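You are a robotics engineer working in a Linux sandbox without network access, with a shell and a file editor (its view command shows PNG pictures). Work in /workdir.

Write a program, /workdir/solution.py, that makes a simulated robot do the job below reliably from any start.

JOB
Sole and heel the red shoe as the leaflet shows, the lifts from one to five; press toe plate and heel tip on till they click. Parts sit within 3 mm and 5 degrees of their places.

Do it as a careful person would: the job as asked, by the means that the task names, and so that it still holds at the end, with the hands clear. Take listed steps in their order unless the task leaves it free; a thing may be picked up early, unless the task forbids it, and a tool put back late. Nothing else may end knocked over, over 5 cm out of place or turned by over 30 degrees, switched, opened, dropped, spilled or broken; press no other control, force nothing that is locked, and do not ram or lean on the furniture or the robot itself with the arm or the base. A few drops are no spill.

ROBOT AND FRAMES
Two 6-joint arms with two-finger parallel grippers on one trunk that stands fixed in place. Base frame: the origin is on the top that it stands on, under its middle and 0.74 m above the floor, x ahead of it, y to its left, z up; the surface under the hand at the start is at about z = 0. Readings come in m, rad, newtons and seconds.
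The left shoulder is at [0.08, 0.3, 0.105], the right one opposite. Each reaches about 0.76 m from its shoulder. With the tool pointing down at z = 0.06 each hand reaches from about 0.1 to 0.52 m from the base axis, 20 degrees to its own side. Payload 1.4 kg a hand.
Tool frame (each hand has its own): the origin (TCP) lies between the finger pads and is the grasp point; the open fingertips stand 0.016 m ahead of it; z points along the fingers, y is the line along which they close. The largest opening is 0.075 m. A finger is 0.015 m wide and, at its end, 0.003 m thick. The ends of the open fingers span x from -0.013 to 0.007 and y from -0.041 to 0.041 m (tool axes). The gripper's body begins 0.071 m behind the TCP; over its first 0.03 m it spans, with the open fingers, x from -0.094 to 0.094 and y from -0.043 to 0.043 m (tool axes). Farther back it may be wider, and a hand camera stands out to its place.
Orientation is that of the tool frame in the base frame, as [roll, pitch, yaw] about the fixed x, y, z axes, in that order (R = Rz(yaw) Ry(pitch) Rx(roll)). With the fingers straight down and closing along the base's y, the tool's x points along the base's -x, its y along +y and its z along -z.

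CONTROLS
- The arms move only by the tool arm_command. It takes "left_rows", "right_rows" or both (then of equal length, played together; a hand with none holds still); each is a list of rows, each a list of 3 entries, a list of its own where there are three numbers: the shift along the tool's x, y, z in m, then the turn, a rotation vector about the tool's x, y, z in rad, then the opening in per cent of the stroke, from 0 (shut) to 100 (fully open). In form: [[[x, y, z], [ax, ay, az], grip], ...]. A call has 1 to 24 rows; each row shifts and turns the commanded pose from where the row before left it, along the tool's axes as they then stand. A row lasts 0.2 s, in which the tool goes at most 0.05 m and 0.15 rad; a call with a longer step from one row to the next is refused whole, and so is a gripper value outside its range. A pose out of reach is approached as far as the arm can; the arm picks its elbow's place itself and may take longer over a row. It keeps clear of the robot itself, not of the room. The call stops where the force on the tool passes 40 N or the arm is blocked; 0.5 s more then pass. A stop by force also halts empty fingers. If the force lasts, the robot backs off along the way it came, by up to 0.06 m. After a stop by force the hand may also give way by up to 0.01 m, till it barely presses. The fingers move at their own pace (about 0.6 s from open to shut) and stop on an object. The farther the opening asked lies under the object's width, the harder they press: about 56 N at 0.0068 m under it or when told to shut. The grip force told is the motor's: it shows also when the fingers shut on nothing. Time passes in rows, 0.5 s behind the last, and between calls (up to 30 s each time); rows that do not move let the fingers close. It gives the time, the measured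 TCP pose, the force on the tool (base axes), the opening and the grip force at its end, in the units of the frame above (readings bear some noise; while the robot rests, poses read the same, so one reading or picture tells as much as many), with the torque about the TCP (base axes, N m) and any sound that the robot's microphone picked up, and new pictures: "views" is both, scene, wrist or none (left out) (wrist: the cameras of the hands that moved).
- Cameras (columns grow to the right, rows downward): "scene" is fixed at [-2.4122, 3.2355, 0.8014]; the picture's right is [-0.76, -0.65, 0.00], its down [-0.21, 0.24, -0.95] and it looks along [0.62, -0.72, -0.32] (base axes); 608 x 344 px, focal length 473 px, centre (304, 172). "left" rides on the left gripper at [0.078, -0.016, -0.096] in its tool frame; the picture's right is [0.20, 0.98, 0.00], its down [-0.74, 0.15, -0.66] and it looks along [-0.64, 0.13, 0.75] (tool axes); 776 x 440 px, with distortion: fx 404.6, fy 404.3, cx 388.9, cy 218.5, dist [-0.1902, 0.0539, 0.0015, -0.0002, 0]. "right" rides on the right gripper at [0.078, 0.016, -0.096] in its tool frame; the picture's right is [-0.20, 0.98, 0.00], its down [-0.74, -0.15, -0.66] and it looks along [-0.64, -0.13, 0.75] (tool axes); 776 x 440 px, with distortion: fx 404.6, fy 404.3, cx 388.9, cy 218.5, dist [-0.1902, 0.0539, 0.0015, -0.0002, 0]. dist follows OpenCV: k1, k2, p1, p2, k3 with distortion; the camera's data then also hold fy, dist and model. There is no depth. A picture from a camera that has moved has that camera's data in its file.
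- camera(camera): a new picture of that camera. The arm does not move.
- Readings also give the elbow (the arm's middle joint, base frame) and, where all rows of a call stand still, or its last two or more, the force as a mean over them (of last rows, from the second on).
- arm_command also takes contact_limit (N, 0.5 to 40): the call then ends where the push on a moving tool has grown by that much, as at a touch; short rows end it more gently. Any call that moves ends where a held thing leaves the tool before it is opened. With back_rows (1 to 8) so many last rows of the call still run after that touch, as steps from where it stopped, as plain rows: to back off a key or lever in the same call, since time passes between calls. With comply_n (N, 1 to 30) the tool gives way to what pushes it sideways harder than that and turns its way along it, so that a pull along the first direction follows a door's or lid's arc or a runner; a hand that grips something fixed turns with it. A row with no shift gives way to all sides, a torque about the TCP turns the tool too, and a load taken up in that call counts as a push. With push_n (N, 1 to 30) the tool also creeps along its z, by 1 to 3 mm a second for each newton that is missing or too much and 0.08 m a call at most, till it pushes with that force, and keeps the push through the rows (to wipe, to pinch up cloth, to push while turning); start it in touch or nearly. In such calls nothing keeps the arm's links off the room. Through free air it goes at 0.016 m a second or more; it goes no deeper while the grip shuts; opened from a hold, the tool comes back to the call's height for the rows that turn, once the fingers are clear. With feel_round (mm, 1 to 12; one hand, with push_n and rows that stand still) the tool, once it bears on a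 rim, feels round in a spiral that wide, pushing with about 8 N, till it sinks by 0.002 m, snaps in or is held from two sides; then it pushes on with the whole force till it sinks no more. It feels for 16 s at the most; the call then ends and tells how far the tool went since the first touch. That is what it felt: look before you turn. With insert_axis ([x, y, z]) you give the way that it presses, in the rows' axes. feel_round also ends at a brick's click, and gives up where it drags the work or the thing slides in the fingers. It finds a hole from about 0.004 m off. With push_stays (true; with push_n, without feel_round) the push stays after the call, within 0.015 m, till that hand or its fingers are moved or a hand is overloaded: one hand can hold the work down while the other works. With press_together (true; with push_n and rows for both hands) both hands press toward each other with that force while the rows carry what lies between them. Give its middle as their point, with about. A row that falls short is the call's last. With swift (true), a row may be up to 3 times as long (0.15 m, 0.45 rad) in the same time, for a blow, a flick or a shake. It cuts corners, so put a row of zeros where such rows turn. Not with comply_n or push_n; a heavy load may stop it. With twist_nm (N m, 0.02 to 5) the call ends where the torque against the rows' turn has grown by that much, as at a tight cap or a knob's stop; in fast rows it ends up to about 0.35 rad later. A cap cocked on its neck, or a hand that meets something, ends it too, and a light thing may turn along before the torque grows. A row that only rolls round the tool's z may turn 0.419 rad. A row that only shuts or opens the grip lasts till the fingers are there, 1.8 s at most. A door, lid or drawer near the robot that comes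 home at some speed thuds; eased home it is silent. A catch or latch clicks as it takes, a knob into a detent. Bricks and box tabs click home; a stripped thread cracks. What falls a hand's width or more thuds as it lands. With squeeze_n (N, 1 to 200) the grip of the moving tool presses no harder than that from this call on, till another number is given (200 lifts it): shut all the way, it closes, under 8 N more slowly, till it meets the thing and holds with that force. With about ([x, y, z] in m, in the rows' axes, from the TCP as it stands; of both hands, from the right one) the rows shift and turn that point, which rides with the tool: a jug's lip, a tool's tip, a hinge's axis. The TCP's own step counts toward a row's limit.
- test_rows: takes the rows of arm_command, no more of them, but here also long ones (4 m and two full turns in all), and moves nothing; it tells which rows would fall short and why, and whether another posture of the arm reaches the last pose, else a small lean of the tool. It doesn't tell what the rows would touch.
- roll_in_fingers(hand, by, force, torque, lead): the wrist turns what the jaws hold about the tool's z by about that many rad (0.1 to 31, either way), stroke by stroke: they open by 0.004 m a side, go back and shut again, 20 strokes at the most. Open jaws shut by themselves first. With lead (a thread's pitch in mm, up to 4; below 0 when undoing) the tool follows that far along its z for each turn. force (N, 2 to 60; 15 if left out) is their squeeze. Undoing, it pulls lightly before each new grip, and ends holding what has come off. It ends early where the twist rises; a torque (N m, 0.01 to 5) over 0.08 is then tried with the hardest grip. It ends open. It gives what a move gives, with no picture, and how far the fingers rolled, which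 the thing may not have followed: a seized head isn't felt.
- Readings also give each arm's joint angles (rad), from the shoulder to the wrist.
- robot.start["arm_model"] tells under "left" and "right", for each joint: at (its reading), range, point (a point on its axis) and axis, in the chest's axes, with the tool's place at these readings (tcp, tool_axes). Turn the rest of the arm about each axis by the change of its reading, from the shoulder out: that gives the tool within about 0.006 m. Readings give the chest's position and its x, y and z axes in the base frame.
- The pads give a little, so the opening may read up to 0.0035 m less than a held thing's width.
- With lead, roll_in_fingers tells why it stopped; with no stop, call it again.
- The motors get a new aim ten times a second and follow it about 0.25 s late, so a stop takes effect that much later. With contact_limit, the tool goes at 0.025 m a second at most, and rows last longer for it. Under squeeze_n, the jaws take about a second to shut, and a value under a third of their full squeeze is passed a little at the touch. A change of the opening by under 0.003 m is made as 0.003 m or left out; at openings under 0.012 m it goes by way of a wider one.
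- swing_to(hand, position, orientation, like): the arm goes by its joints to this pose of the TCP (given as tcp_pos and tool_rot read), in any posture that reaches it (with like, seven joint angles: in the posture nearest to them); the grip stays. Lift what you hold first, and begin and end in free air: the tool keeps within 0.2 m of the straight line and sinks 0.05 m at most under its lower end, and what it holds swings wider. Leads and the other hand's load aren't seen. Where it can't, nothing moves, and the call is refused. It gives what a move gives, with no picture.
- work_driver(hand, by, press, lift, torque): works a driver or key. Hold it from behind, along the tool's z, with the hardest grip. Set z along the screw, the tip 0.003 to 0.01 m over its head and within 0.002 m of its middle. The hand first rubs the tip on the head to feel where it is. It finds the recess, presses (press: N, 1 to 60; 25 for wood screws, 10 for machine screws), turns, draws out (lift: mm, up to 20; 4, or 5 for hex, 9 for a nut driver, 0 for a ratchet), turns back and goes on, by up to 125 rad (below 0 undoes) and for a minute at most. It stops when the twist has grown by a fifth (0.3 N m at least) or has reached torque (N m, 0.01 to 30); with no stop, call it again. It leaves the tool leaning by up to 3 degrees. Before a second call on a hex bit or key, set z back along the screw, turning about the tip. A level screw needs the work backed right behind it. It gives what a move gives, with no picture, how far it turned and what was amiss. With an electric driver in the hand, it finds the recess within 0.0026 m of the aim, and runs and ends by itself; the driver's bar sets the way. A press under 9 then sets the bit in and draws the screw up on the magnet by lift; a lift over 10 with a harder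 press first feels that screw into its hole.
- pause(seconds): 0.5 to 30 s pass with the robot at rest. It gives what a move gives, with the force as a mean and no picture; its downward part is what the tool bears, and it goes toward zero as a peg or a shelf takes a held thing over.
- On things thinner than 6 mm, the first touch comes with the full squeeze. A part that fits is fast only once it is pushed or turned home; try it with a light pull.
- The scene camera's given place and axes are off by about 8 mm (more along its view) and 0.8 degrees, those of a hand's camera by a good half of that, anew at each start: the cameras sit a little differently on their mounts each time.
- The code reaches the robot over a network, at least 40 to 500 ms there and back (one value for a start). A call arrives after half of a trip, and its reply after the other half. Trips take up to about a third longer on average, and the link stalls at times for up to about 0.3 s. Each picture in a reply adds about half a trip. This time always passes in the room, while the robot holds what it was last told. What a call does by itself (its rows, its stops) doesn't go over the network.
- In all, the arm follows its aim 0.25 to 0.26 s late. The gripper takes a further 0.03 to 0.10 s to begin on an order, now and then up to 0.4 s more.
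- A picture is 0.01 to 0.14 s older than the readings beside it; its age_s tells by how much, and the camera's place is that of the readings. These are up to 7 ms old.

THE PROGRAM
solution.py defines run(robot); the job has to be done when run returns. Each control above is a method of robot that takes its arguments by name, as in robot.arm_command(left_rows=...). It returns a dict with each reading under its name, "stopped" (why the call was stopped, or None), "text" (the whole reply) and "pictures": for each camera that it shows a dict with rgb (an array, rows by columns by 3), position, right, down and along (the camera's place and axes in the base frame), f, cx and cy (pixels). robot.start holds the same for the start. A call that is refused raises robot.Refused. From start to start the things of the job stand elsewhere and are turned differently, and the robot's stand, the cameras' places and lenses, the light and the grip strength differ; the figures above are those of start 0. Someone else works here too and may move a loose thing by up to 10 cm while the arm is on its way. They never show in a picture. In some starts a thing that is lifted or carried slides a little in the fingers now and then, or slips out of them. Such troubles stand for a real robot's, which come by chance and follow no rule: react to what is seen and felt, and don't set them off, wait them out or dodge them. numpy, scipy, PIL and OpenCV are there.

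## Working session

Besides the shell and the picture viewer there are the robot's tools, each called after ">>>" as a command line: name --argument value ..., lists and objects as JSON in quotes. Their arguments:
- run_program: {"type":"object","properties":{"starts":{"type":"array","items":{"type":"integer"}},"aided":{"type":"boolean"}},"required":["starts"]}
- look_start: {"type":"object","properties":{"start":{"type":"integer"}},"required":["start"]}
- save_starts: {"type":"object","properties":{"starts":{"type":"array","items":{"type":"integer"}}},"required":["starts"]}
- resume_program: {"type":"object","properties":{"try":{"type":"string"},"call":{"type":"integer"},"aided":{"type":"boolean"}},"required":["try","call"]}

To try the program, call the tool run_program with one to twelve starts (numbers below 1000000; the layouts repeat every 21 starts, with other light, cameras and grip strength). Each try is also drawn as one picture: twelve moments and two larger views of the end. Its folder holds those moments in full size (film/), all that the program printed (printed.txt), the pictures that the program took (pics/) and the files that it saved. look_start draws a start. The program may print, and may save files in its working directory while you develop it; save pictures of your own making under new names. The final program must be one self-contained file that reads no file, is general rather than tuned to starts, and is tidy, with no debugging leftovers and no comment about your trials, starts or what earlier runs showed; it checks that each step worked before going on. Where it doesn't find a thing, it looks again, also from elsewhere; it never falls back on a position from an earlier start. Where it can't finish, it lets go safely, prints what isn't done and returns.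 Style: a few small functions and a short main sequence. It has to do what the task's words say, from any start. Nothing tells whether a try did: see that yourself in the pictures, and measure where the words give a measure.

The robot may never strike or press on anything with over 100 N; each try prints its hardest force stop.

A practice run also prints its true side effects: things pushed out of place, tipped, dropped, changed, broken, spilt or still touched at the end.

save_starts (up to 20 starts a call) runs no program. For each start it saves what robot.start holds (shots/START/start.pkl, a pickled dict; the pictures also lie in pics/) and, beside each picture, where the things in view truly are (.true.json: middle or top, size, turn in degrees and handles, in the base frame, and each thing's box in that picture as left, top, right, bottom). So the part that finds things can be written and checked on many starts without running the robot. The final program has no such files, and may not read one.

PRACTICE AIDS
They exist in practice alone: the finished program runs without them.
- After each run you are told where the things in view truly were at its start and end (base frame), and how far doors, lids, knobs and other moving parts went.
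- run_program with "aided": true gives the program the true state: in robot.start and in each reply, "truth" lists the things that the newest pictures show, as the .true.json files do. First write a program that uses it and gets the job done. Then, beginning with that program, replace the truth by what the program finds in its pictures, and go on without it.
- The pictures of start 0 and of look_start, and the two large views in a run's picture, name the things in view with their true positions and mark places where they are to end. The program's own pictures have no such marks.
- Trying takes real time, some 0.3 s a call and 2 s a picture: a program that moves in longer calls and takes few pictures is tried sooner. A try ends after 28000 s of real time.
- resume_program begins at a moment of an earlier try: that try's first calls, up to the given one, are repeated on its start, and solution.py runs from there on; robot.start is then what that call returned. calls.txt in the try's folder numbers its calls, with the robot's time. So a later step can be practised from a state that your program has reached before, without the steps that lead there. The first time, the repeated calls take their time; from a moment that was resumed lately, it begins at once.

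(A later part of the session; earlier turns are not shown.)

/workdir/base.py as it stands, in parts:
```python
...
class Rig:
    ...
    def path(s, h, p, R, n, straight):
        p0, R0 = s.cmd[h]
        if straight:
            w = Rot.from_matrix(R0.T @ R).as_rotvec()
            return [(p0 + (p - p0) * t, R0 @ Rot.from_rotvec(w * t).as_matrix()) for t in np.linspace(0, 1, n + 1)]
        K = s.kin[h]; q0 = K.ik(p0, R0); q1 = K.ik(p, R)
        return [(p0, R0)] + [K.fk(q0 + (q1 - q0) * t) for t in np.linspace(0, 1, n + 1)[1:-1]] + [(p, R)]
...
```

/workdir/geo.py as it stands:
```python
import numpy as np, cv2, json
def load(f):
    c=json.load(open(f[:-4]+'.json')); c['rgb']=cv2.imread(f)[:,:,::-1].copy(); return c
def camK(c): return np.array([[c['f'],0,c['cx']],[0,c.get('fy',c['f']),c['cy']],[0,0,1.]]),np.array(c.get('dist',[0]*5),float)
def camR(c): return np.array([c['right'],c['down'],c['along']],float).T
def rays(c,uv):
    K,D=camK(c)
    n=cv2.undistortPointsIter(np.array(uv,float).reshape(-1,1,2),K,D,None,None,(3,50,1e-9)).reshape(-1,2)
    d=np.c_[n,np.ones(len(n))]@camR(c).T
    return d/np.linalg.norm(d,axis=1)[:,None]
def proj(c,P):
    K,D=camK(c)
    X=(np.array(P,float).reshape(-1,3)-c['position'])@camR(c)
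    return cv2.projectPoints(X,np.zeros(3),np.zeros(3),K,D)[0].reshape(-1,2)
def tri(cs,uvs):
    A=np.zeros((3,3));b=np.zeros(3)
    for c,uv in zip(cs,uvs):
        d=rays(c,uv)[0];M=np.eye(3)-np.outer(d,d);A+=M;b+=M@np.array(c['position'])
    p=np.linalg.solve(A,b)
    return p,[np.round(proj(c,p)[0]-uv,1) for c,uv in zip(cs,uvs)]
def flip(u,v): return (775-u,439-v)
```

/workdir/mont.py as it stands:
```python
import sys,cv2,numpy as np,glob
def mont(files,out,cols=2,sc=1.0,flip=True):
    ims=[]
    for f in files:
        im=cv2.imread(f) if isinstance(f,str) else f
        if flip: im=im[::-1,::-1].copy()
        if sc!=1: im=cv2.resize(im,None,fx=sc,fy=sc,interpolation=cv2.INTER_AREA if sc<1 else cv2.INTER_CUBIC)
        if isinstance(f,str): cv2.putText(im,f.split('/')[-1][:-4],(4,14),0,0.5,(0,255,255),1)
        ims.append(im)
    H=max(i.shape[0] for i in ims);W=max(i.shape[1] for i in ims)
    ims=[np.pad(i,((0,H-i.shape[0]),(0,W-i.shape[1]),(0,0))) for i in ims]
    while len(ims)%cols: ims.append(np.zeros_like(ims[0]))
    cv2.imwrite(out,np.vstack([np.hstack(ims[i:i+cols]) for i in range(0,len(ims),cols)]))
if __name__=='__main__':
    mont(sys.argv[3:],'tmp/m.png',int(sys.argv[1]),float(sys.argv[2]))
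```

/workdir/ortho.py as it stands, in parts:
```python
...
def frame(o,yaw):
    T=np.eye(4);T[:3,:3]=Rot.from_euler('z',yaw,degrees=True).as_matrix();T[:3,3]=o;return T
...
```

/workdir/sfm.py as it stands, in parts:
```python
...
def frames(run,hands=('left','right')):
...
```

```bash
cd /workdir; mkdir -p src; cat > src/a_geom.py <<'EOF'
import cv2
import numpy as np
from scipy.optimize import least_squares
from scipy.spatial import ConvexHull
from scipy.spatial.transform import Rotation

MM, DEG = 1e-3, np.pi / 180
inv, norm = np.linalg.inv, np.linalg.norm


def pose(shift=(0, 0, 0), turn=(0, 0, 0)):
    """A 4 x 4 pose from a shift and a rotation vector."""
    T = np.eye(4)
    T[:3, :3] = cv2.Rodrigues(np.array(turn, float))[0]
    T[:3, 3] = shift
    return T


def exp(v):
    return pose(v[:3], v[3:])


def log(T):
    return np.r_[T[:3, 3], Rotation.from_matrix(T[:3, :3]).as_rotvec()]


def apply(T, points):
    return points @ T[:3, :3].T + T[:3, 3]


def unit(v):
    return v / np.maximum(norm(v, axis=-1, keepdims=True), 1e-12)


def heading(T):
    return np.arctan2(T[1, 0], T[0, 0])


def level(place, yaw):
    return pose(place, (0, 0, yaw))


def tilt(T):
    return np.arccos(np.clip(T[2, 2], -1, 1))
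EOF
cat > src/c_vision.py <<'EOF'
FOCAL, CENTRE, CANVAS = 404.6, np.array([480., 270.]), (960, 540)
LENS = np.array([[FOCAL, 0, CENTRE[0]], [0, FOCAL, CENTRE[1]], [0, 0, 1]])


def project(points):
    return FOCAL * points[..., :2] / np.maximum(points[..., 2:], 0.02) + CENTRE


def pixels(image, uv):
    return image[np.clip(np.rint(uv[..., 1]).astype(int), 0, CANVAS[1] - 1),
                 np.clip(np.rint(uv[..., 0]).astype(int), 0, CANVAS[0] - 1)]


def hidden(points, eye, planes, margin):
    """Which points the eye cannot see for a convex solid, given by its planes."""
    out = points @ planes[:, :3].T + planes[:, 3] - margin
    rate = (eye - points) @ planes[:, :3].T
    t = -out / np.where(np.abs(rate) < 1e-9, 1e-9, rate)
    enter = np.where(rate <= -1e-9, t, 0).max(1).clip(0)
    return enter < np.where(rate > -1e-9, t, 1).min(1).clip(None, 1)


class View:
    """An undistorted hand camera picture with its colour gradients. Poses are in its frame."""

    def __init__(self, picture):
        lens = np.array([[picture["f"], 0, picture["cx"]], [0, picture["fy"], picture["cy"]], [0, 0, 1]])
        maps = cv2.initUndistortRectifyMap(lens, np.array(picture["dist"], float), None, LENS, CANVAS, cv2.CV_32FC1)
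        raw = picture["rgb"].astype(np.float32)
        self.rgb = cv2.remap(raw, *maps, cv2.INTER_CUBIC, borderMode=cv2.BORDER_REPLICATE).clip(0, 255)
        self.inside = cv2.erode(cv2.remap(np.ones(raw.shape[:2], np.uint8), *maps, cv2.INTER_NEAREST), np.ones((9, 9))) > 0
        smooth = cv2.GaussianBlur(np.log(self.rgb + 30), (0, 0), 0.7)
        self.gx, self.gy = cv2.Scharr(smooth, -1, 1, 0) / 32, cv2.Scharr(smooth, -1, 0, 1) / 32
        self.blockers, self.maps = [], {}

    def edges(self, shape, T, blockers=()):
        """The shape's edge points in sight: index, place, and the edge's normal in the picture."""
        eye = inv(T)[:3, 3]
        sight = unit(eye - shape.points)
        points = shape.points + shape.radii[:, None] * unit(np.cross(shape.tangents, sight))
        seen = (shape.walls * sight).sum(1) >= 0.2 * norm(shape.walls, axis=1)
        X = apply(T, points)
        seen &= pixels(self.inside, project(X)) & (X[:, 2] > 0.03)
        for owner, planes, _ in shape.solids:
            k = np.flatnonzero(seen & (shape.owners != owner))
            seen[k] = ~hidden(points[k], eye, planes, 0.2 * MM)
        for other, U in [*self.blockers, *blockers]:
            back = inv(U)
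            for _, planes, _ in other.solids:
                k = np.flatnonzero(seen)
                seen[k] = ~hidden(apply(back, X[k]), back[:3, 3], planes, 1.0 * MM)
        along = project(X + 1e-4 * shape.tangents @ T[:3, :3].T) - project(X)
        k = np.flatnonzero(seen)
        return k, points[k], unit(along[k] @ [[0, 1], [-1, 0]])

    def measure(self, uv, normals, reach):
        """Offset and firmness of the best edge along each normal, nearer ones being preferred."""
        steps = np.arange(-reach - 1, reach + 1.1, 0.5)
        grid = (uv[:, None] + steps[:, None] * normals[:, None]).astype(np.float32)
        gx, gy = (cv2.remap(g, grid, None, cv2.INTER_CUBIC) for g in (self.gx, self.gy))
        nx, ny = normals.T[:, :, None, None]
        power = norm(gx * nx + gy * ny, axis=2)
        firm = (power - norm(gy * nx - gx * ny, axis=2)).clip(0)
        firm = (firm ** 2 / (firm ** 2 + 0.03 ** 2))[:, 1:-1]
        a, b, c = power[:, :-2], power[:, 1:-1], power[:, 2:]
        firm *= (b >= a) & (b > c) & (b > 0.3 * power.max(1, keepdims=True))
        best = np.arange(len(uv)), (firm * b ** 0.3 * np.exp(-(steps[1:-1] / reach) ** 2)).argmax(1)
        bend = np.minimum(a[best] - 2 * b[best] + c[best], -1e-9)
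        return steps[1:-1][best[1]] + (0.25 * (a[best] - c[best]) / bend).clip(-0.5, 0.5), firm[best]

    def refine(self, shape, T, prior, sigma, blockers=(), reaches=(6, 4, 3, 2, 2)):
        """Pull the pose T onto the picture's edges, held softly to the prior pose."""
        H, hold = np.zeros((6, 6)), np.diag(1 / np.asarray(sigma) ** 2)
        for reach in reaches:
            _, points, normals = self.edges(shape, T, blockers)
            if len(points) < 12:
                return Fit(T, 0., 0., H)
            uv = project(apply(T, points))
            offsets, firm = self.measure(uv, normals, reach)
            target = (uv * normals).sum(1) + offsets
            for _ in range(3):
                X = apply(T, points)
                miss = target - (project(X) * normals).sum(1)
                pull = FOCAL / X[:, 2:] * np.c_[normals, -(normals * X[:, :2]).sum(1) / X[:, 2]] @ T[:3, :3]
                J = np.c_[pull, np.cross(points, pull)]
                weight = 0.5 * firm / (1 + (miss / (0.3 * reach)) ** 2)
                H = J.T * weight @ J
                T = T @ exp(np.linalg.solve(H + hold, J.T @ (weight * miss) - hold @ log(inv(prior) @ T)))
        support = firm * np.exp(-(miss / 1.2) ** 2)
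        return Fit(T, support.mean(), len(points) / len(shape.points), H)

    def response(self, blur):
        """For eight directions, how near each pixel is to an edge across that direction."""
        if blur not in self.maps:
            maps = []
            for angle in np.arange(8) * np.pi / 8:
                c, s = float(np.cos(angle)), float(np.sin(angle))
                firm = (norm(self.gx * c + self.gy * s, axis=2) - 1.5 * norm(self.gy * c - self.gx * s, axis=2)).clip(0)
                firm = cv2.blur(firm ** 2 / (firm ** 2 + 0.03 ** 2), (3, 3)) * self.inside
                maps.append(cv2.GaussianBlur(cv2.dilate(firm, np.ones((blur, blur))), (0, 0), blur / 2))
            self.maps[blur] = np.stack(maps, -1)
        return self.maps[blur]
EOF
```

```text
(no output)
```

```bash
cd /workdir; cat > src/b_shape.py <<'EOF'
class Shape:
    """Edge points and convex solids of a thing. It is drawn in mm and kept in m."""

    def __init__(self):
        self.points, self.tangents, self.walls = np.zeros((3, 0, 3))
        self.radii, self.owners, self.solids = np.zeros(0), np.zeros(0, int), []

    def line(self, corners, owner=0, wall=0, radius=0., gap=2.03):
        """Edges through the corners. With a wall they show only from that side (1: right, -1: left)."""
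        corners = np.array(corners, float) * MM
        for a, b in zip(corners, corners[1:]):
            n = max(1, round(norm(b - a) / MM / gap))
            self.points = np.r_[self.points, a + (np.arange(n)[:, None] + 0.5) / n * (b - a)]
            self.tangents = np.r_[self.tangents, [unit(b - a)] * n]
            self.walls = np.r_[self.walls, [wall * unit(np.cross(b - a, [0, 0, 1]))] * n]
            self.radii = np.r_[self.radii, [radius * MM] * n]
            self.owners = np.r_[self.owners, [owner] * n]
        return self

    def ring(self, x, y, z, radius, owner=0):
        angles = np.linspace(0, 2 * np.pi, 13)
        return self.line([(x + radius * np.cos(a), y + radius * np.sin(a), z) for a in angles], owner, gap=9)

    def solid(self, corners, owner=0):
        corners = np.array(corners, float) * MM
        planes = np.unique(ConvexHull(corners, qhull_options="QJ").equations.round(4), axis=0)
        self.solids.append((owner, planes, corners))
        return self

    def add(self, other, T=np.eye(4), edges=True):
        """Take in another shape that stands at T."""
        first = 1 + max([0, *self.owners, *(owner for owner, _, _ in self.solids)])
        if edges:
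            self.points = np.r_[self.points, apply(T, other.points)]
            self.tangents = np.r_[self.tangents, other.tangents @ T[:3, :3].T]
            self.walls = np.r_[self.walls, other.walls @ T[:3, :3].T]
            self.radii, self.owners = np.r_[self.radii, other.radii], np.r_[self.owners, other.owners + first]
        self.solids += [(owner + first, planes @ inv(T), apply(T, corners)) for owner, planes, corners in other.solids]
        return self
EOF
cat >> src/c_vision.py <<'EOF'

    def free(self, blockers):
        """Mask of the picture outside the blockers."""
        mask = self.inside.astype(np.uint8)
        for shape, T in [*self.blockers, *blockers]:
            for _, _, corners in shape.solids:
                outline = cv2.convexHull(project(apply(T, corners)).clip(-3000, 3000).astype(np.int32))
                cv2.fillConvexPoly(mask, outline, 0)
        return cv2.erode(mask, np.ones((7, 7))) > 0

    def scores(self, shape, T, moves, blur, free):
        """How well the shape's outline lies on edges, for many moves away from the pose T."""
        always = np.flatnonzero(~shape.walls.any(1) & (shape.radii == 0))
        k = always[np.linspace(0, len(always) - 1, 70).astype(int)]
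        R = (T[:3, :3] @ Rotation.from_rotvec(moves[:, 3:]).as_matrix()).transpose(0, 2, 1).astype(np.float32)
        X = shape.points[k].astype(np.float32) @ R + apply(T, moves[:, :3]).astype(np.float32)[:, None]
        D = shape.tangents[k].astype(np.float32) @ R
        along = D[..., :2] * X[..., 2:] - X[..., :2] * D[..., 2:]
        way = np.rint(np.arctan2(along[..., 0], -along[..., 1]) * 8 / np.pi).astype(int) % 8
        u, v = np.moveaxis(np.rint(project(X)).clip(0, np.array(CANVAS) - 1).astype(int), -1, 0)
        seen = free[v, u]
        return (self.response(blur)[v, u, way] * seen).sum(1) / (0.6 * seen.sum(1) + 0.4 * len(k))

    def search(self, shape, T, span, sigma, blockers=(), count=3000):
        """The best fits of the shape within span (three shifts, three turns) of the pose T."""
        rng, free, span = np.random.default_rng(0), self.free(blockers), np.array(span, float)
        moves = rng.uniform(-1, 1, (count, 6)) * span
        moves[0] = 0
        score = np.concatenate([self.scores(shape, T, m, 7, free) for m in np.array_split(moves, 1 + count // 4000)])
        moves = moves[np.argsort(-score)[:40]]
        size = np.ptp(shape.points, axis=0).max()
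        for blur in (7, 7, 5, 3, 3):
            step = 0.6 * blur * norm(T[:3, 3]) / FOCAL * np.r_[1, 1, 1, [2 / size] * 3]
            near = moves[:, None] + rng.normal(size=(len(moves), 40, 6)) * np.minimum(step, 0.4 * span)
            near[:, 0] = moves
            near = near.clip(-1.3 * span, 1.3 * span)
            score = self.scores(shape, T, near.reshape(-1, 6), blur, free).reshape(len(moves), -1)
            moves, score = near[np.arange(len(moves)), score.argmax(1)], score.max(1)
        fits, tried = [], []
        for move in moves[np.argsort(-score)]:
            if len(tried) < 3 and all(np.abs((move - m) / step).max() > 2 for m in tried):
                tried.append(move)
                prior = T @ exp(move * (np.asarray(sigma) > span))
                fits.append(self.refine(shape, T @ exp(move), prior, sigma, blockers))
        return sorted(fits, key=lambda fit: -fit.support * min(fit.share, 0.4))
EOF
cat > lib.py <<'EOF'
import collections
Fit=collections.namedtuple('Fit','pose support share info')
for f in ('a_geom','b_shape','c_vision'): exec(open(f'/workdir/src/{f}.py').read())
import pickle
np.set_printoptions(precision=3,suppress=True,linewidth=200)
def draw(view,items,sc=1,box=None):
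    im=view.rgb.astype(np.uint8)[:,:,::-1].copy()
    if box is None: box=(0,0,*CANVAS)
    x0,y0,x1,y1=box;im=cv2.resize(im[y0:y1,x0:x1],None,fx=sc,fy=sc,interpolation=cv2.INTER_CUBIC)
    for it in items:
        _,p,n=view.edges(*it)
        if not len(p): continue
        uv=project(apply(it[1],p));d,f=view.measure(uv,n,2)
        for u,dd,ff in zip(uv,d,f):
            cv2.circle(im,tuple(np.rint(((u-[x0,y0]+.5)*sc-.5)*16).astype(int)),int(10*max(1,sc/2)),(0,255,0) if ff*np.exp(-(dd/1.2)**2)>.3 else (255,0,255),-1,cv2.LINE_AA,4)
    return im
EOF
cat > models.py <<'EOF'
from lib import *
def bent(xy,top,prof):
    """closed loop lifted onto profile, split at the bends"""
    xy=np.array(xy,float);out=[]
    for a,b in zip(xy,np.roll(xy,-1,0)):
        out.append(a)
        for x in sorted(prof[:2],key=lambda x:abs(x-a[0])):
            if (a[0]-x)*(b[0]-x)<0: out.append(a+(b-a)*(x-a[0])/(b[0]-a[0]))
    out=np.array(out+[out[0]]);return np.c_[out,top+np.interp(out[:,0],prof[:2],[0,prof[2]])]
FLAT=(1e4,2e4,0)
def slab(xy,thick,holes=(),prof=FLAT,hr=2.3,solids=True):
    s=Shape();top=bent(xy,thick,prof);s.line(top).line(top-[0,0,thick],wall=1)
    for x,y in holes: s.ring(x,y,thick+np.interp(x,prof[:2],[0,prof[2]]),hr)
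    if solids:
        for a,b in zip([-1e5,*prof[:2]],[*prof[:2],1e5]):
            c=top[(top[:,0]>=a-1e-6)&(top[:,0]<=b+1e-6)]
            if len(c)>2: s.solid(np.r_[c,c-[0,0,thick]])
    return s
def mirror(h): h=np.array(h,float);return np.r_[h*[1,-1],h[::-1]]
P0=dict(
 welt=np.array([(-22,0),(-21.5,-5),(-19.5,-9.5),(-14,-14.5),(-6,-19),(2,-21.7),(12,-24),(24,-25.2),(38,-25.8),(62,-26),(74,-28.5),(88,-32.5),(102,-36.3),(120,-40.4),(136,-42.3),(148,-42),(162,-40.5),(176,-37.7),(188,-34),(198,-29),(204,-22),(207.5,-13),(208,-6),(206,2),(202,8),(194,14.5),(184,20.7),(172,26),(160,29.3),(148,32),(136,33.8),(120,34.1),(104,32.7),(90,31),(76,28.3),(62,26.4),(38,25.8),(24,24.7),(12,23.3),(2,21),(-6,18.3),(-14,14),(-19.5,9),(-21.5,5)],float),
 pocket=np.array([(129.5,-29.5),(130.5,-31.5),(133,-32.4),(146,-31.7),(160,-30.3),(172,-28),(180.5,-25.6),(182.5,-23),(182.5,8.5),(181,11.3),(171,15.5),(160,19),(146,22.2),(133,24.3),(130.5,23.5),(129.5,21.5)],float),
 groove=np.array([15.5,124.5,8.8,5.]), prof=np.array([43.,114.,34.]), pins=np.array([24.,190.5,3.,-19.]), pin=np.array([2.,39.,9.5]), depth=np.array([4.,4.]),
 plate=np.array([-5.,119.,-40.,40.,-103.]), screw=np.array([4.,109.5,-30.,30.,-100.,4.5]),
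 sole=np.array([5.,2.3,0.]), shank=np.array([16.5,123.5,8.,4.,3.5,2.3]),
 cork=np.array([(130.5,-28.8),(131.3,-30.6),(133.3,-31.4),(146,-30.7),(160,-29.3),(172,-27),(179.6,-24.8),(181,-22.6),(181,8.),(180,10.4),(171,14.5),(160,18),(146,21.2),(133.3,23.3),(131.3,22.6),(130.5,20.8)],float),
 toe=np.array([(182.5,-34.3),(190,-31),(197,-27),(202.5,-21),(205.7,-13),(206.3,-6),(204.5,1.5),(200.5,7),(193,13),(182.5,19.6)],float), th=np.array([4.,4.,6.,6.5,2.3,2.3]),
 heel=np.array([(0,2.5),(.02,7),(.06,11),(.14,15),(.26,19),(.4,21.8),(.56,23.7),(.75,24.6),(1,25)],float),
 lifts=np.array([(-22,39,1),(-21,38.5,.955),(-20,38,.91),(-19.3,37.6,.865),(-18.6,37.2,.82),(-18,36.8,.77)],float),
 boards=np.array([130,115,88,125,10.]),
 finger=np.array([7,16,3,-2.7,7.2,-11,25,-52,-40,2.6,3.4]),
)
def rrect(x0,x1,w,r):
    a=np.radians([0,30,60,90]);return np.concatenate([np.c_[cx+r*np.cos(a+k*np.pi/2),cy+r*np.sin(a+k*np.pi/2)] for k,(cx,cy) in enumerate([(x1-r,w-r),(x0+r,w-r),(x0+r,r-w),(x1-r,r-w)])])
def build(P,names=None,solids=True):
    S={};prof=tuple(P['prof']);hp=[(0,0),(P['pins'][0],0)];tp=[(P['pins'][1],P['pins'][2]),(P['pins'][1],P['pins'][3])]
    want=lambda n:names is None or n in names
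    if want('shoe'):
        s=Shape();top=bent(P['welt'],0,prof);s.line(top).line(top-[0,0,P['depth'][1]],wall=1)
        for xy in (rrect(*P['groove']),P['pocket']):
            t=bent(xy,0,prof);s.line(t).line(t-[0,0,P['depth'][0]],wall=-1)
        for (x,y),z0,z1 in [(hp[0],4,P['pin'][1]-4),(hp[1],4,P['pin'][1]-4),(tp[0],prof[2]+1,prof[2]+P['pin'][2]-3),(tp[1],prof[2]+1,prof[2]+P['pin'][2]-3)]:
            for sg in (1,-1): s.line([(x,y,z0),(x,y,z1)],1,radius=sg*P['pin'][0])
        x0,x1,y0,y1,z=P['plate']
        c=np.array([(x0,y0,z),(x1,y0,z),(x1,y1,z),(x0,y1,z),(x0,y0,z)])
        a,b,c0,c1,z,r=P['screw']
        for x in (a,b):
            for y in (c0,c1): s.ring(x,y,z,r,2)
        if solids:
            for a,b in zip([-1e5,*prof[:2]],[*prof[:2],1e5]):
                c=top[(top[:,0]>=a-1e-6)&(top[:,0]<=b+1e-6)]-[0,0,1]
                s.solid(np.r_[c,np.c_[c[:,:2],np.interp(c[:,0],[80,150,208],[-62,-15,12])]])
            s.solid([(30+20*np.cos(a),20*np.sin(a),z) for a in np.arange(6) for z in (-60,-103)])
        S['shoe']=s
    if want('sole'):
        w=P['welt'];n=unit(np.roll(w,-1,0)-np.roll(w,1,0))@[[0,-1],[1,0]]
        S['sole']=slab(w+n*P['sole'][2],P['sole'][0],hp+tp,prof,P['sole'][1],solids)
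    if want('shank'): S['shank']=slab(rrect(*P['shank'][:4]),P['shank'][4],hp[1:],prof,P['shank'][5],solids)
    if want('cork'): S['cork']=slab(P['cork']-[156,-4],P['th'][0],solids=solids)
    if want('toe'): S['toe']=slab(P['toe']-[194,-8],P['th'][1],np.array(tp)-[194,-8],hr=P['th'][4],solids=solids)
    for i,(a,b,w) in enumerate(P['lifts']):
        n=f'lift{i+1}' if i<5 else 'tip'
        if want(n): S[n]=slab(mirror(P['heel']*[b-a,w]+[a,0]),P['th'][2 if i<5 else 3],hp if i<5 else (),hr=P['th'][5],solids=solids)
    for n,(a,b) in (('boardL',P['boards'][:2]),('boardR',P['boards'][2:4])):
        if want(n):
            c=np.array([(-a,-b,0),(a,-b,0),(a,b,0),(-a,b,0),(-a,-b,0)])
            S[n]=Shape().line(c+[0,0,P['boards'][4]],gap=5.03).line(c,wall=1,gap=5.03)
    return S
def fingers(width,P=P0,solids=True):
    fx,tz,ty,rx,ky,kz,uy,uz,bx,by,py=P['finger'];s=Shape()
    for sg in (1,-1):
        f=lambda L:[(x,sg*(y+width*500),z) for x,y,z in L]
        s.line(f([(fx,ty,tz),(fx,ky,kz),(fx,ky+(uy-ky)*.75,kz+(uz-kz)*.75)]),gap=1.03).line(f([(fx,0,tz),(rx,0,tz),(bx,by,-37)]),gap=1.53).line(f([(fx,0,tz),(fx,ty,tz)]),gap=.73)
        if solids:
            s.solid(f([(fx,0,tz),(fx,ty,tz),(rx,0,tz),(rx,ty,tz),(fx,ky,kz),(fx,1,kz),(-22,1,kz),(-22,ky,kz)]))
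            s.solid(f([(fx,ky,kz),(fx,1,kz),(-22,1,kz),(-22,ky,kz),(fx,uy,uz),(fx,uy+1,-62),(fx,3,-62),(-60,3,-62),(-60,uy,-62)]))
    if solids: s.solid([(x,y,z) for x in (-94,7) for y in (-45,45) for z in (-100,-71)]).solid([(x,y,z) for x in (-5,8) for y in (-25+width*500,24+width*500) for z in (-80,-66)])
    return s
EOF
cat > tmp/t1.py <<'EOF'
import sys,time; sys.path.insert(0,'.')
from models import *
from sfm import frames
from mont import mont
S=build(P0)
def camT(c):
    T=np.eye(4);T[:3,:3]=Rotation.from_matrix(np.array([c['right'],c['down'],c['along']]).T).as_matrix();T[:3,3]=c['position'];return T
def toolT(c):
    T=np.eye(4);T[:3,:3]=c['Rt'];T[:3,3]=c['tcp'];return T
out=[]
for run,i in [('runs/005_start3',3),('runs/005_start12',2),('runs/005_start8',3),('runs/005_start8',8)]:
    F,st=frames(run,('left',));c=F[i];t=time.time();v=View(c);C=camT(c);g=fingers(.075)
    f=v.search(g,inv(C)@toolT(c),[.012]*3+[0]*3,[.02]*3+[.01]*3)[0];print('fing',f[1:3],log(inv(toolT(c))@C@f.pose),time.time()-t);v.blockers=[(g,f.pose)]
    fs=v.search(S['shoe'],inv(C)@level([.345,.21,.12],-88*DEG),[.04,.04,.025,.08,.08,.25],[.1]*3+[.1,.1,.5],count=40000)
    print([x[1:3] for x in fs],log(C@fs[0].pose),time.time()-t)
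    a=draw(v,[(S['shoe'],fs[0].pose)]);v.blockers=[];b=draw(v,[(g,f.pose)]);a[b[:,:,1]==255]=b[b[:,:,1]==255];out.append(a)
mont(out,'tmp/m.png',2,1)
EOF
python3 tmp/t1.py
```

```text
fing (np.float64(0.5292729246250364), 1.0) [-0.0068  0.0045  0.012   0.0012  0.0218 -0.0059] 1.063194990158081
[(np.float64(0.6167149556196339), 0.6544117647058824), (np.float64(0.6112134630897859), 0.6544117647058824), (np.float64(0.5910114606385959), 0.6534926470588235)] [ 0.3436  0.1921  0.1096  0.0043 -0.1191 -1.5281] 1.5981783866882324
fing (np.float64(0.5388937563373913), 1.0) [-0.0064  0.0009  0.0074  0.0046  0.0266 -0.0075] 0.9749011993408203
[(np.float64(0.6823511220703198), 0.5643382352941176), (np.float64(0.6823057801382838), 0.5643382352941176), (np.float64(0.6820945532068253), 0.5643382352941176)] [ 0.3506  0.1846  0.1186  0.0039 -0.1202 -1.5958] 1.4790072441101074
fing (np.float64(0.5460206651000737), 1.0) [-0.0005 -0.0011  0.0127  0.0065  0.0267 -0.0059] 0.9705746173858643
[(np.float64(0.6265644854358479), 0.6654411764705882), (np.float64(0.626471124476075), 0.6663602941176471), (np.float64(0.6247613264047561), 0.6663602941176471)] [ 0.3385  0.1979  0.1143  0.046  -0.0733 -1.5081] 1.4605538845062256
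fing (np.float64(0.5111261211738654), 1.0) [-0.0001 -0.0006  0.0127  0.0053  0.0228 -0.0064] 0.8961906433105469
[(np.float64(0.6336811096027578), 0.6020220588235294), (np.float64(0.633054983957008), 0.6020220588235294), (np.float64(0.6317028026406182), 0.6020220588235294)] [ 0.3456  0.2079  0.119   0.0411 -0.0222 -1.5196] 1.351952314376831
```

View /workdir/tmp/m.png

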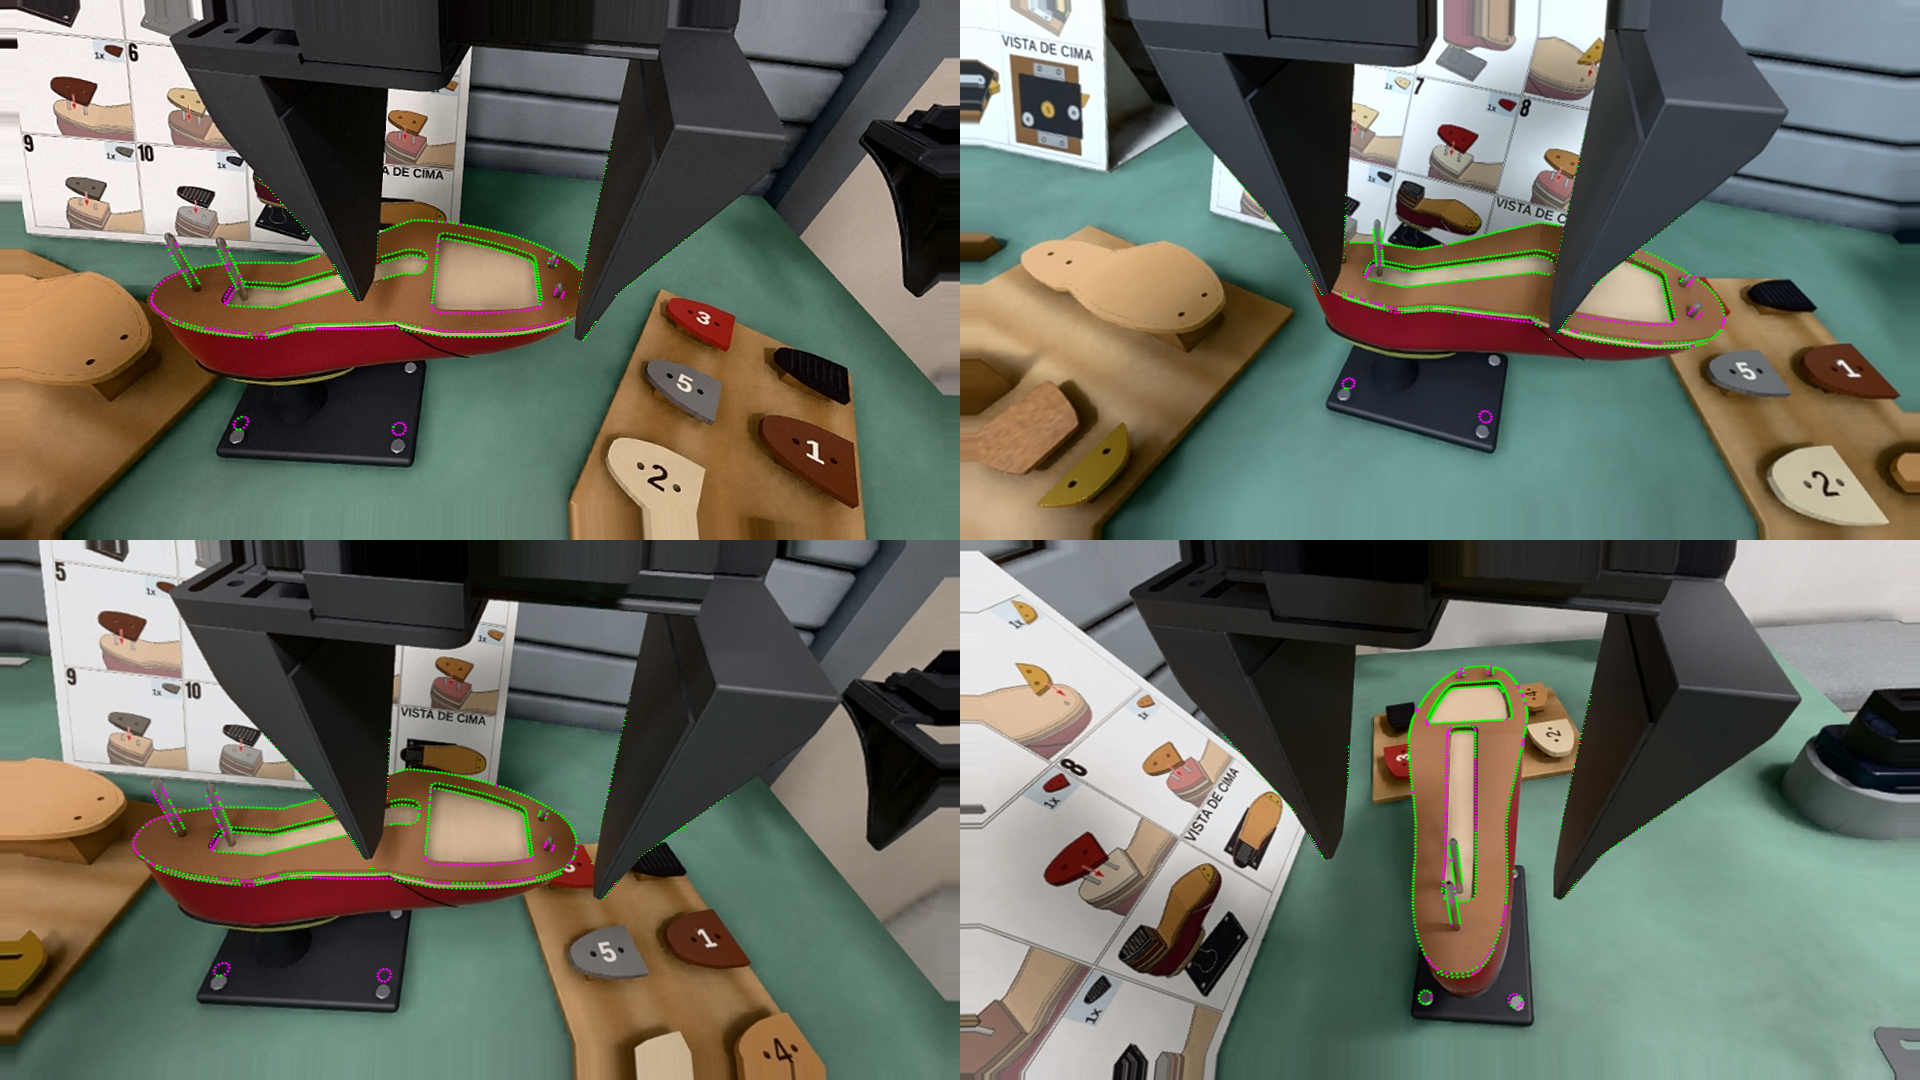

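```bash
cd /workdir; ls; ls src runs; wc -l src/*.py *.py; cat src/a_geom.py src/b_shape.py
```

```text
base.py
crop.py
ex1.py
fitkin.py
gauge.py
geo.py
kin.py
lib.py
models.py
mont.py
ortho.py
pics
runs
sfm.py
shots
solution.py
src
start0
tmp
runs:
002_start1
003_start0
004_start0
005_start12
005_start3
005_start8
006_start12

src:
a_geom.py
b_shape.py
c_vision.py
   44 src/a_geom.py
   39 src/b_shape.py
  147 src/c_vision.py
   83 base.py
   11 crop.py
   30 ex1.py
   36 fitkin.py
   28 gauge.py
   21 geo.py
   32 kin.py
   16 lib.py
   78 models.py
   15 mont.py
   20 ortho.py
   84 sfm.py
  113 solution.py
  797 total
import cv2
import numpy as np
from scipy.optimize import least_squares
from scipy.spatial import ConvexHull
from scipy.spatial.transform import Rotation

MM, DEG = 1e-3, np.pi / 180
inv, norm = np.linalg.inv, np.linalg.norm


def pose(shift=(0, 0, 0), turn=(0, 0, 0)):
    """A 4 x 4 pose from a shift and a rotation vector."""
    T = np.eye(4)
    T[:3, :3] = cv2.Rodrigues(np.array(turn, float))[0]
    T[:3, 3] = shift
    return T


def exp(v):
    return pose(v[:3], v[3:])


def log(T):
    return np.r_[T[:3, 3], Rotation.from_matrix(T[:3, :3]).as_rotvec()]


def apply(T, points):
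    return points @ T[:3, :3].T + T[:3, 3]


def unit(v):
    return v / np.maximum(norm(v, axis=-1, keepdims=True), 1e-12)


def heading(T):
    return np.arctan2(T[1, 0], T[0, 0])


def level(place, yaw):
    return pose(place, (0, 0, yaw))


def tilt(T):
    return np.arccos(np.clip(T[2, 2], -1, 1))
class Shape:
    """Edge points and convex solids of a thing. It is drawn in mm and kept in m."""

    def __init__(self):
        self.points, self.tangents, self.walls = np.zeros((3, 0, 3))
        self.radii, self.owners, self.solids = np.zeros(0), np.zeros(0, int), []

    def line(self, corners, owner=0, wall=0, radius=0., gap=2.03):
        """Edges through the corners. With a wall they show only from that side (1: right, -1: left)."""
        corners = np.array(corners, float) * MM
        for a, b in zip(corners, corners[1:]):
            n = max(1, round(norm(b - a) / MM / gap))
            self.points = np.r_[self.points, a + (np.arange(n)[:, None] + 0.5) / n * (b - a)]
            self.tangents = np.r_[self.tangents, [unit(b - a)] * n]
            self.walls = np.r_[self.walls, [wall * unit(np.cross(b - a, [0, 0, 1]))] * n]
            self.radii = np.r_[self.radii, [radius * MM] * n]
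            self.owners = np.r_[self.owners, [owner] * n]
        return self

    def ring(self, x, y, z, radius, owner=0):
        angles = np.linspace(0, 2 * np.pi, 13)
        return self.line([(x + radius * np.cos(a), y + radius * np.sin(a), z) for a in angles], owner, gap=9)

    def solid(self, corners, owner=0):
        corners = np.array(corners, float) * MM
        planes = np.unique(ConvexHull(corners, qhull_options="QJ").equations.round(4), axis=0)
        self.solids.append((owner, planes, corners))
        return self

    def add(self, other, T=np.eye(4), edges=True):
        """Take in another shape that stands at T."""
        first = 1 + max([0, *self.owners, *(owner for owner, _, _ in self.solids)])
        if edges:
            self.points = np.r_[self.points, apply(T, other.points)]
            self.tangents = np.r_[self.tangents, other.tangents @ T[:3, :3].T]
            self.walls = np.r_[self.walls, other.walls @ T[:3, :3].T]
            self.radii, self.owners = np.r_[self.radii, other.radii], np.r_[self.owners, other.owners + first]
        self.solids += [(owner + first, planes @ inv(T), apply(T, corners)) for owner, planes, corners in other.solids]
        return self
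```

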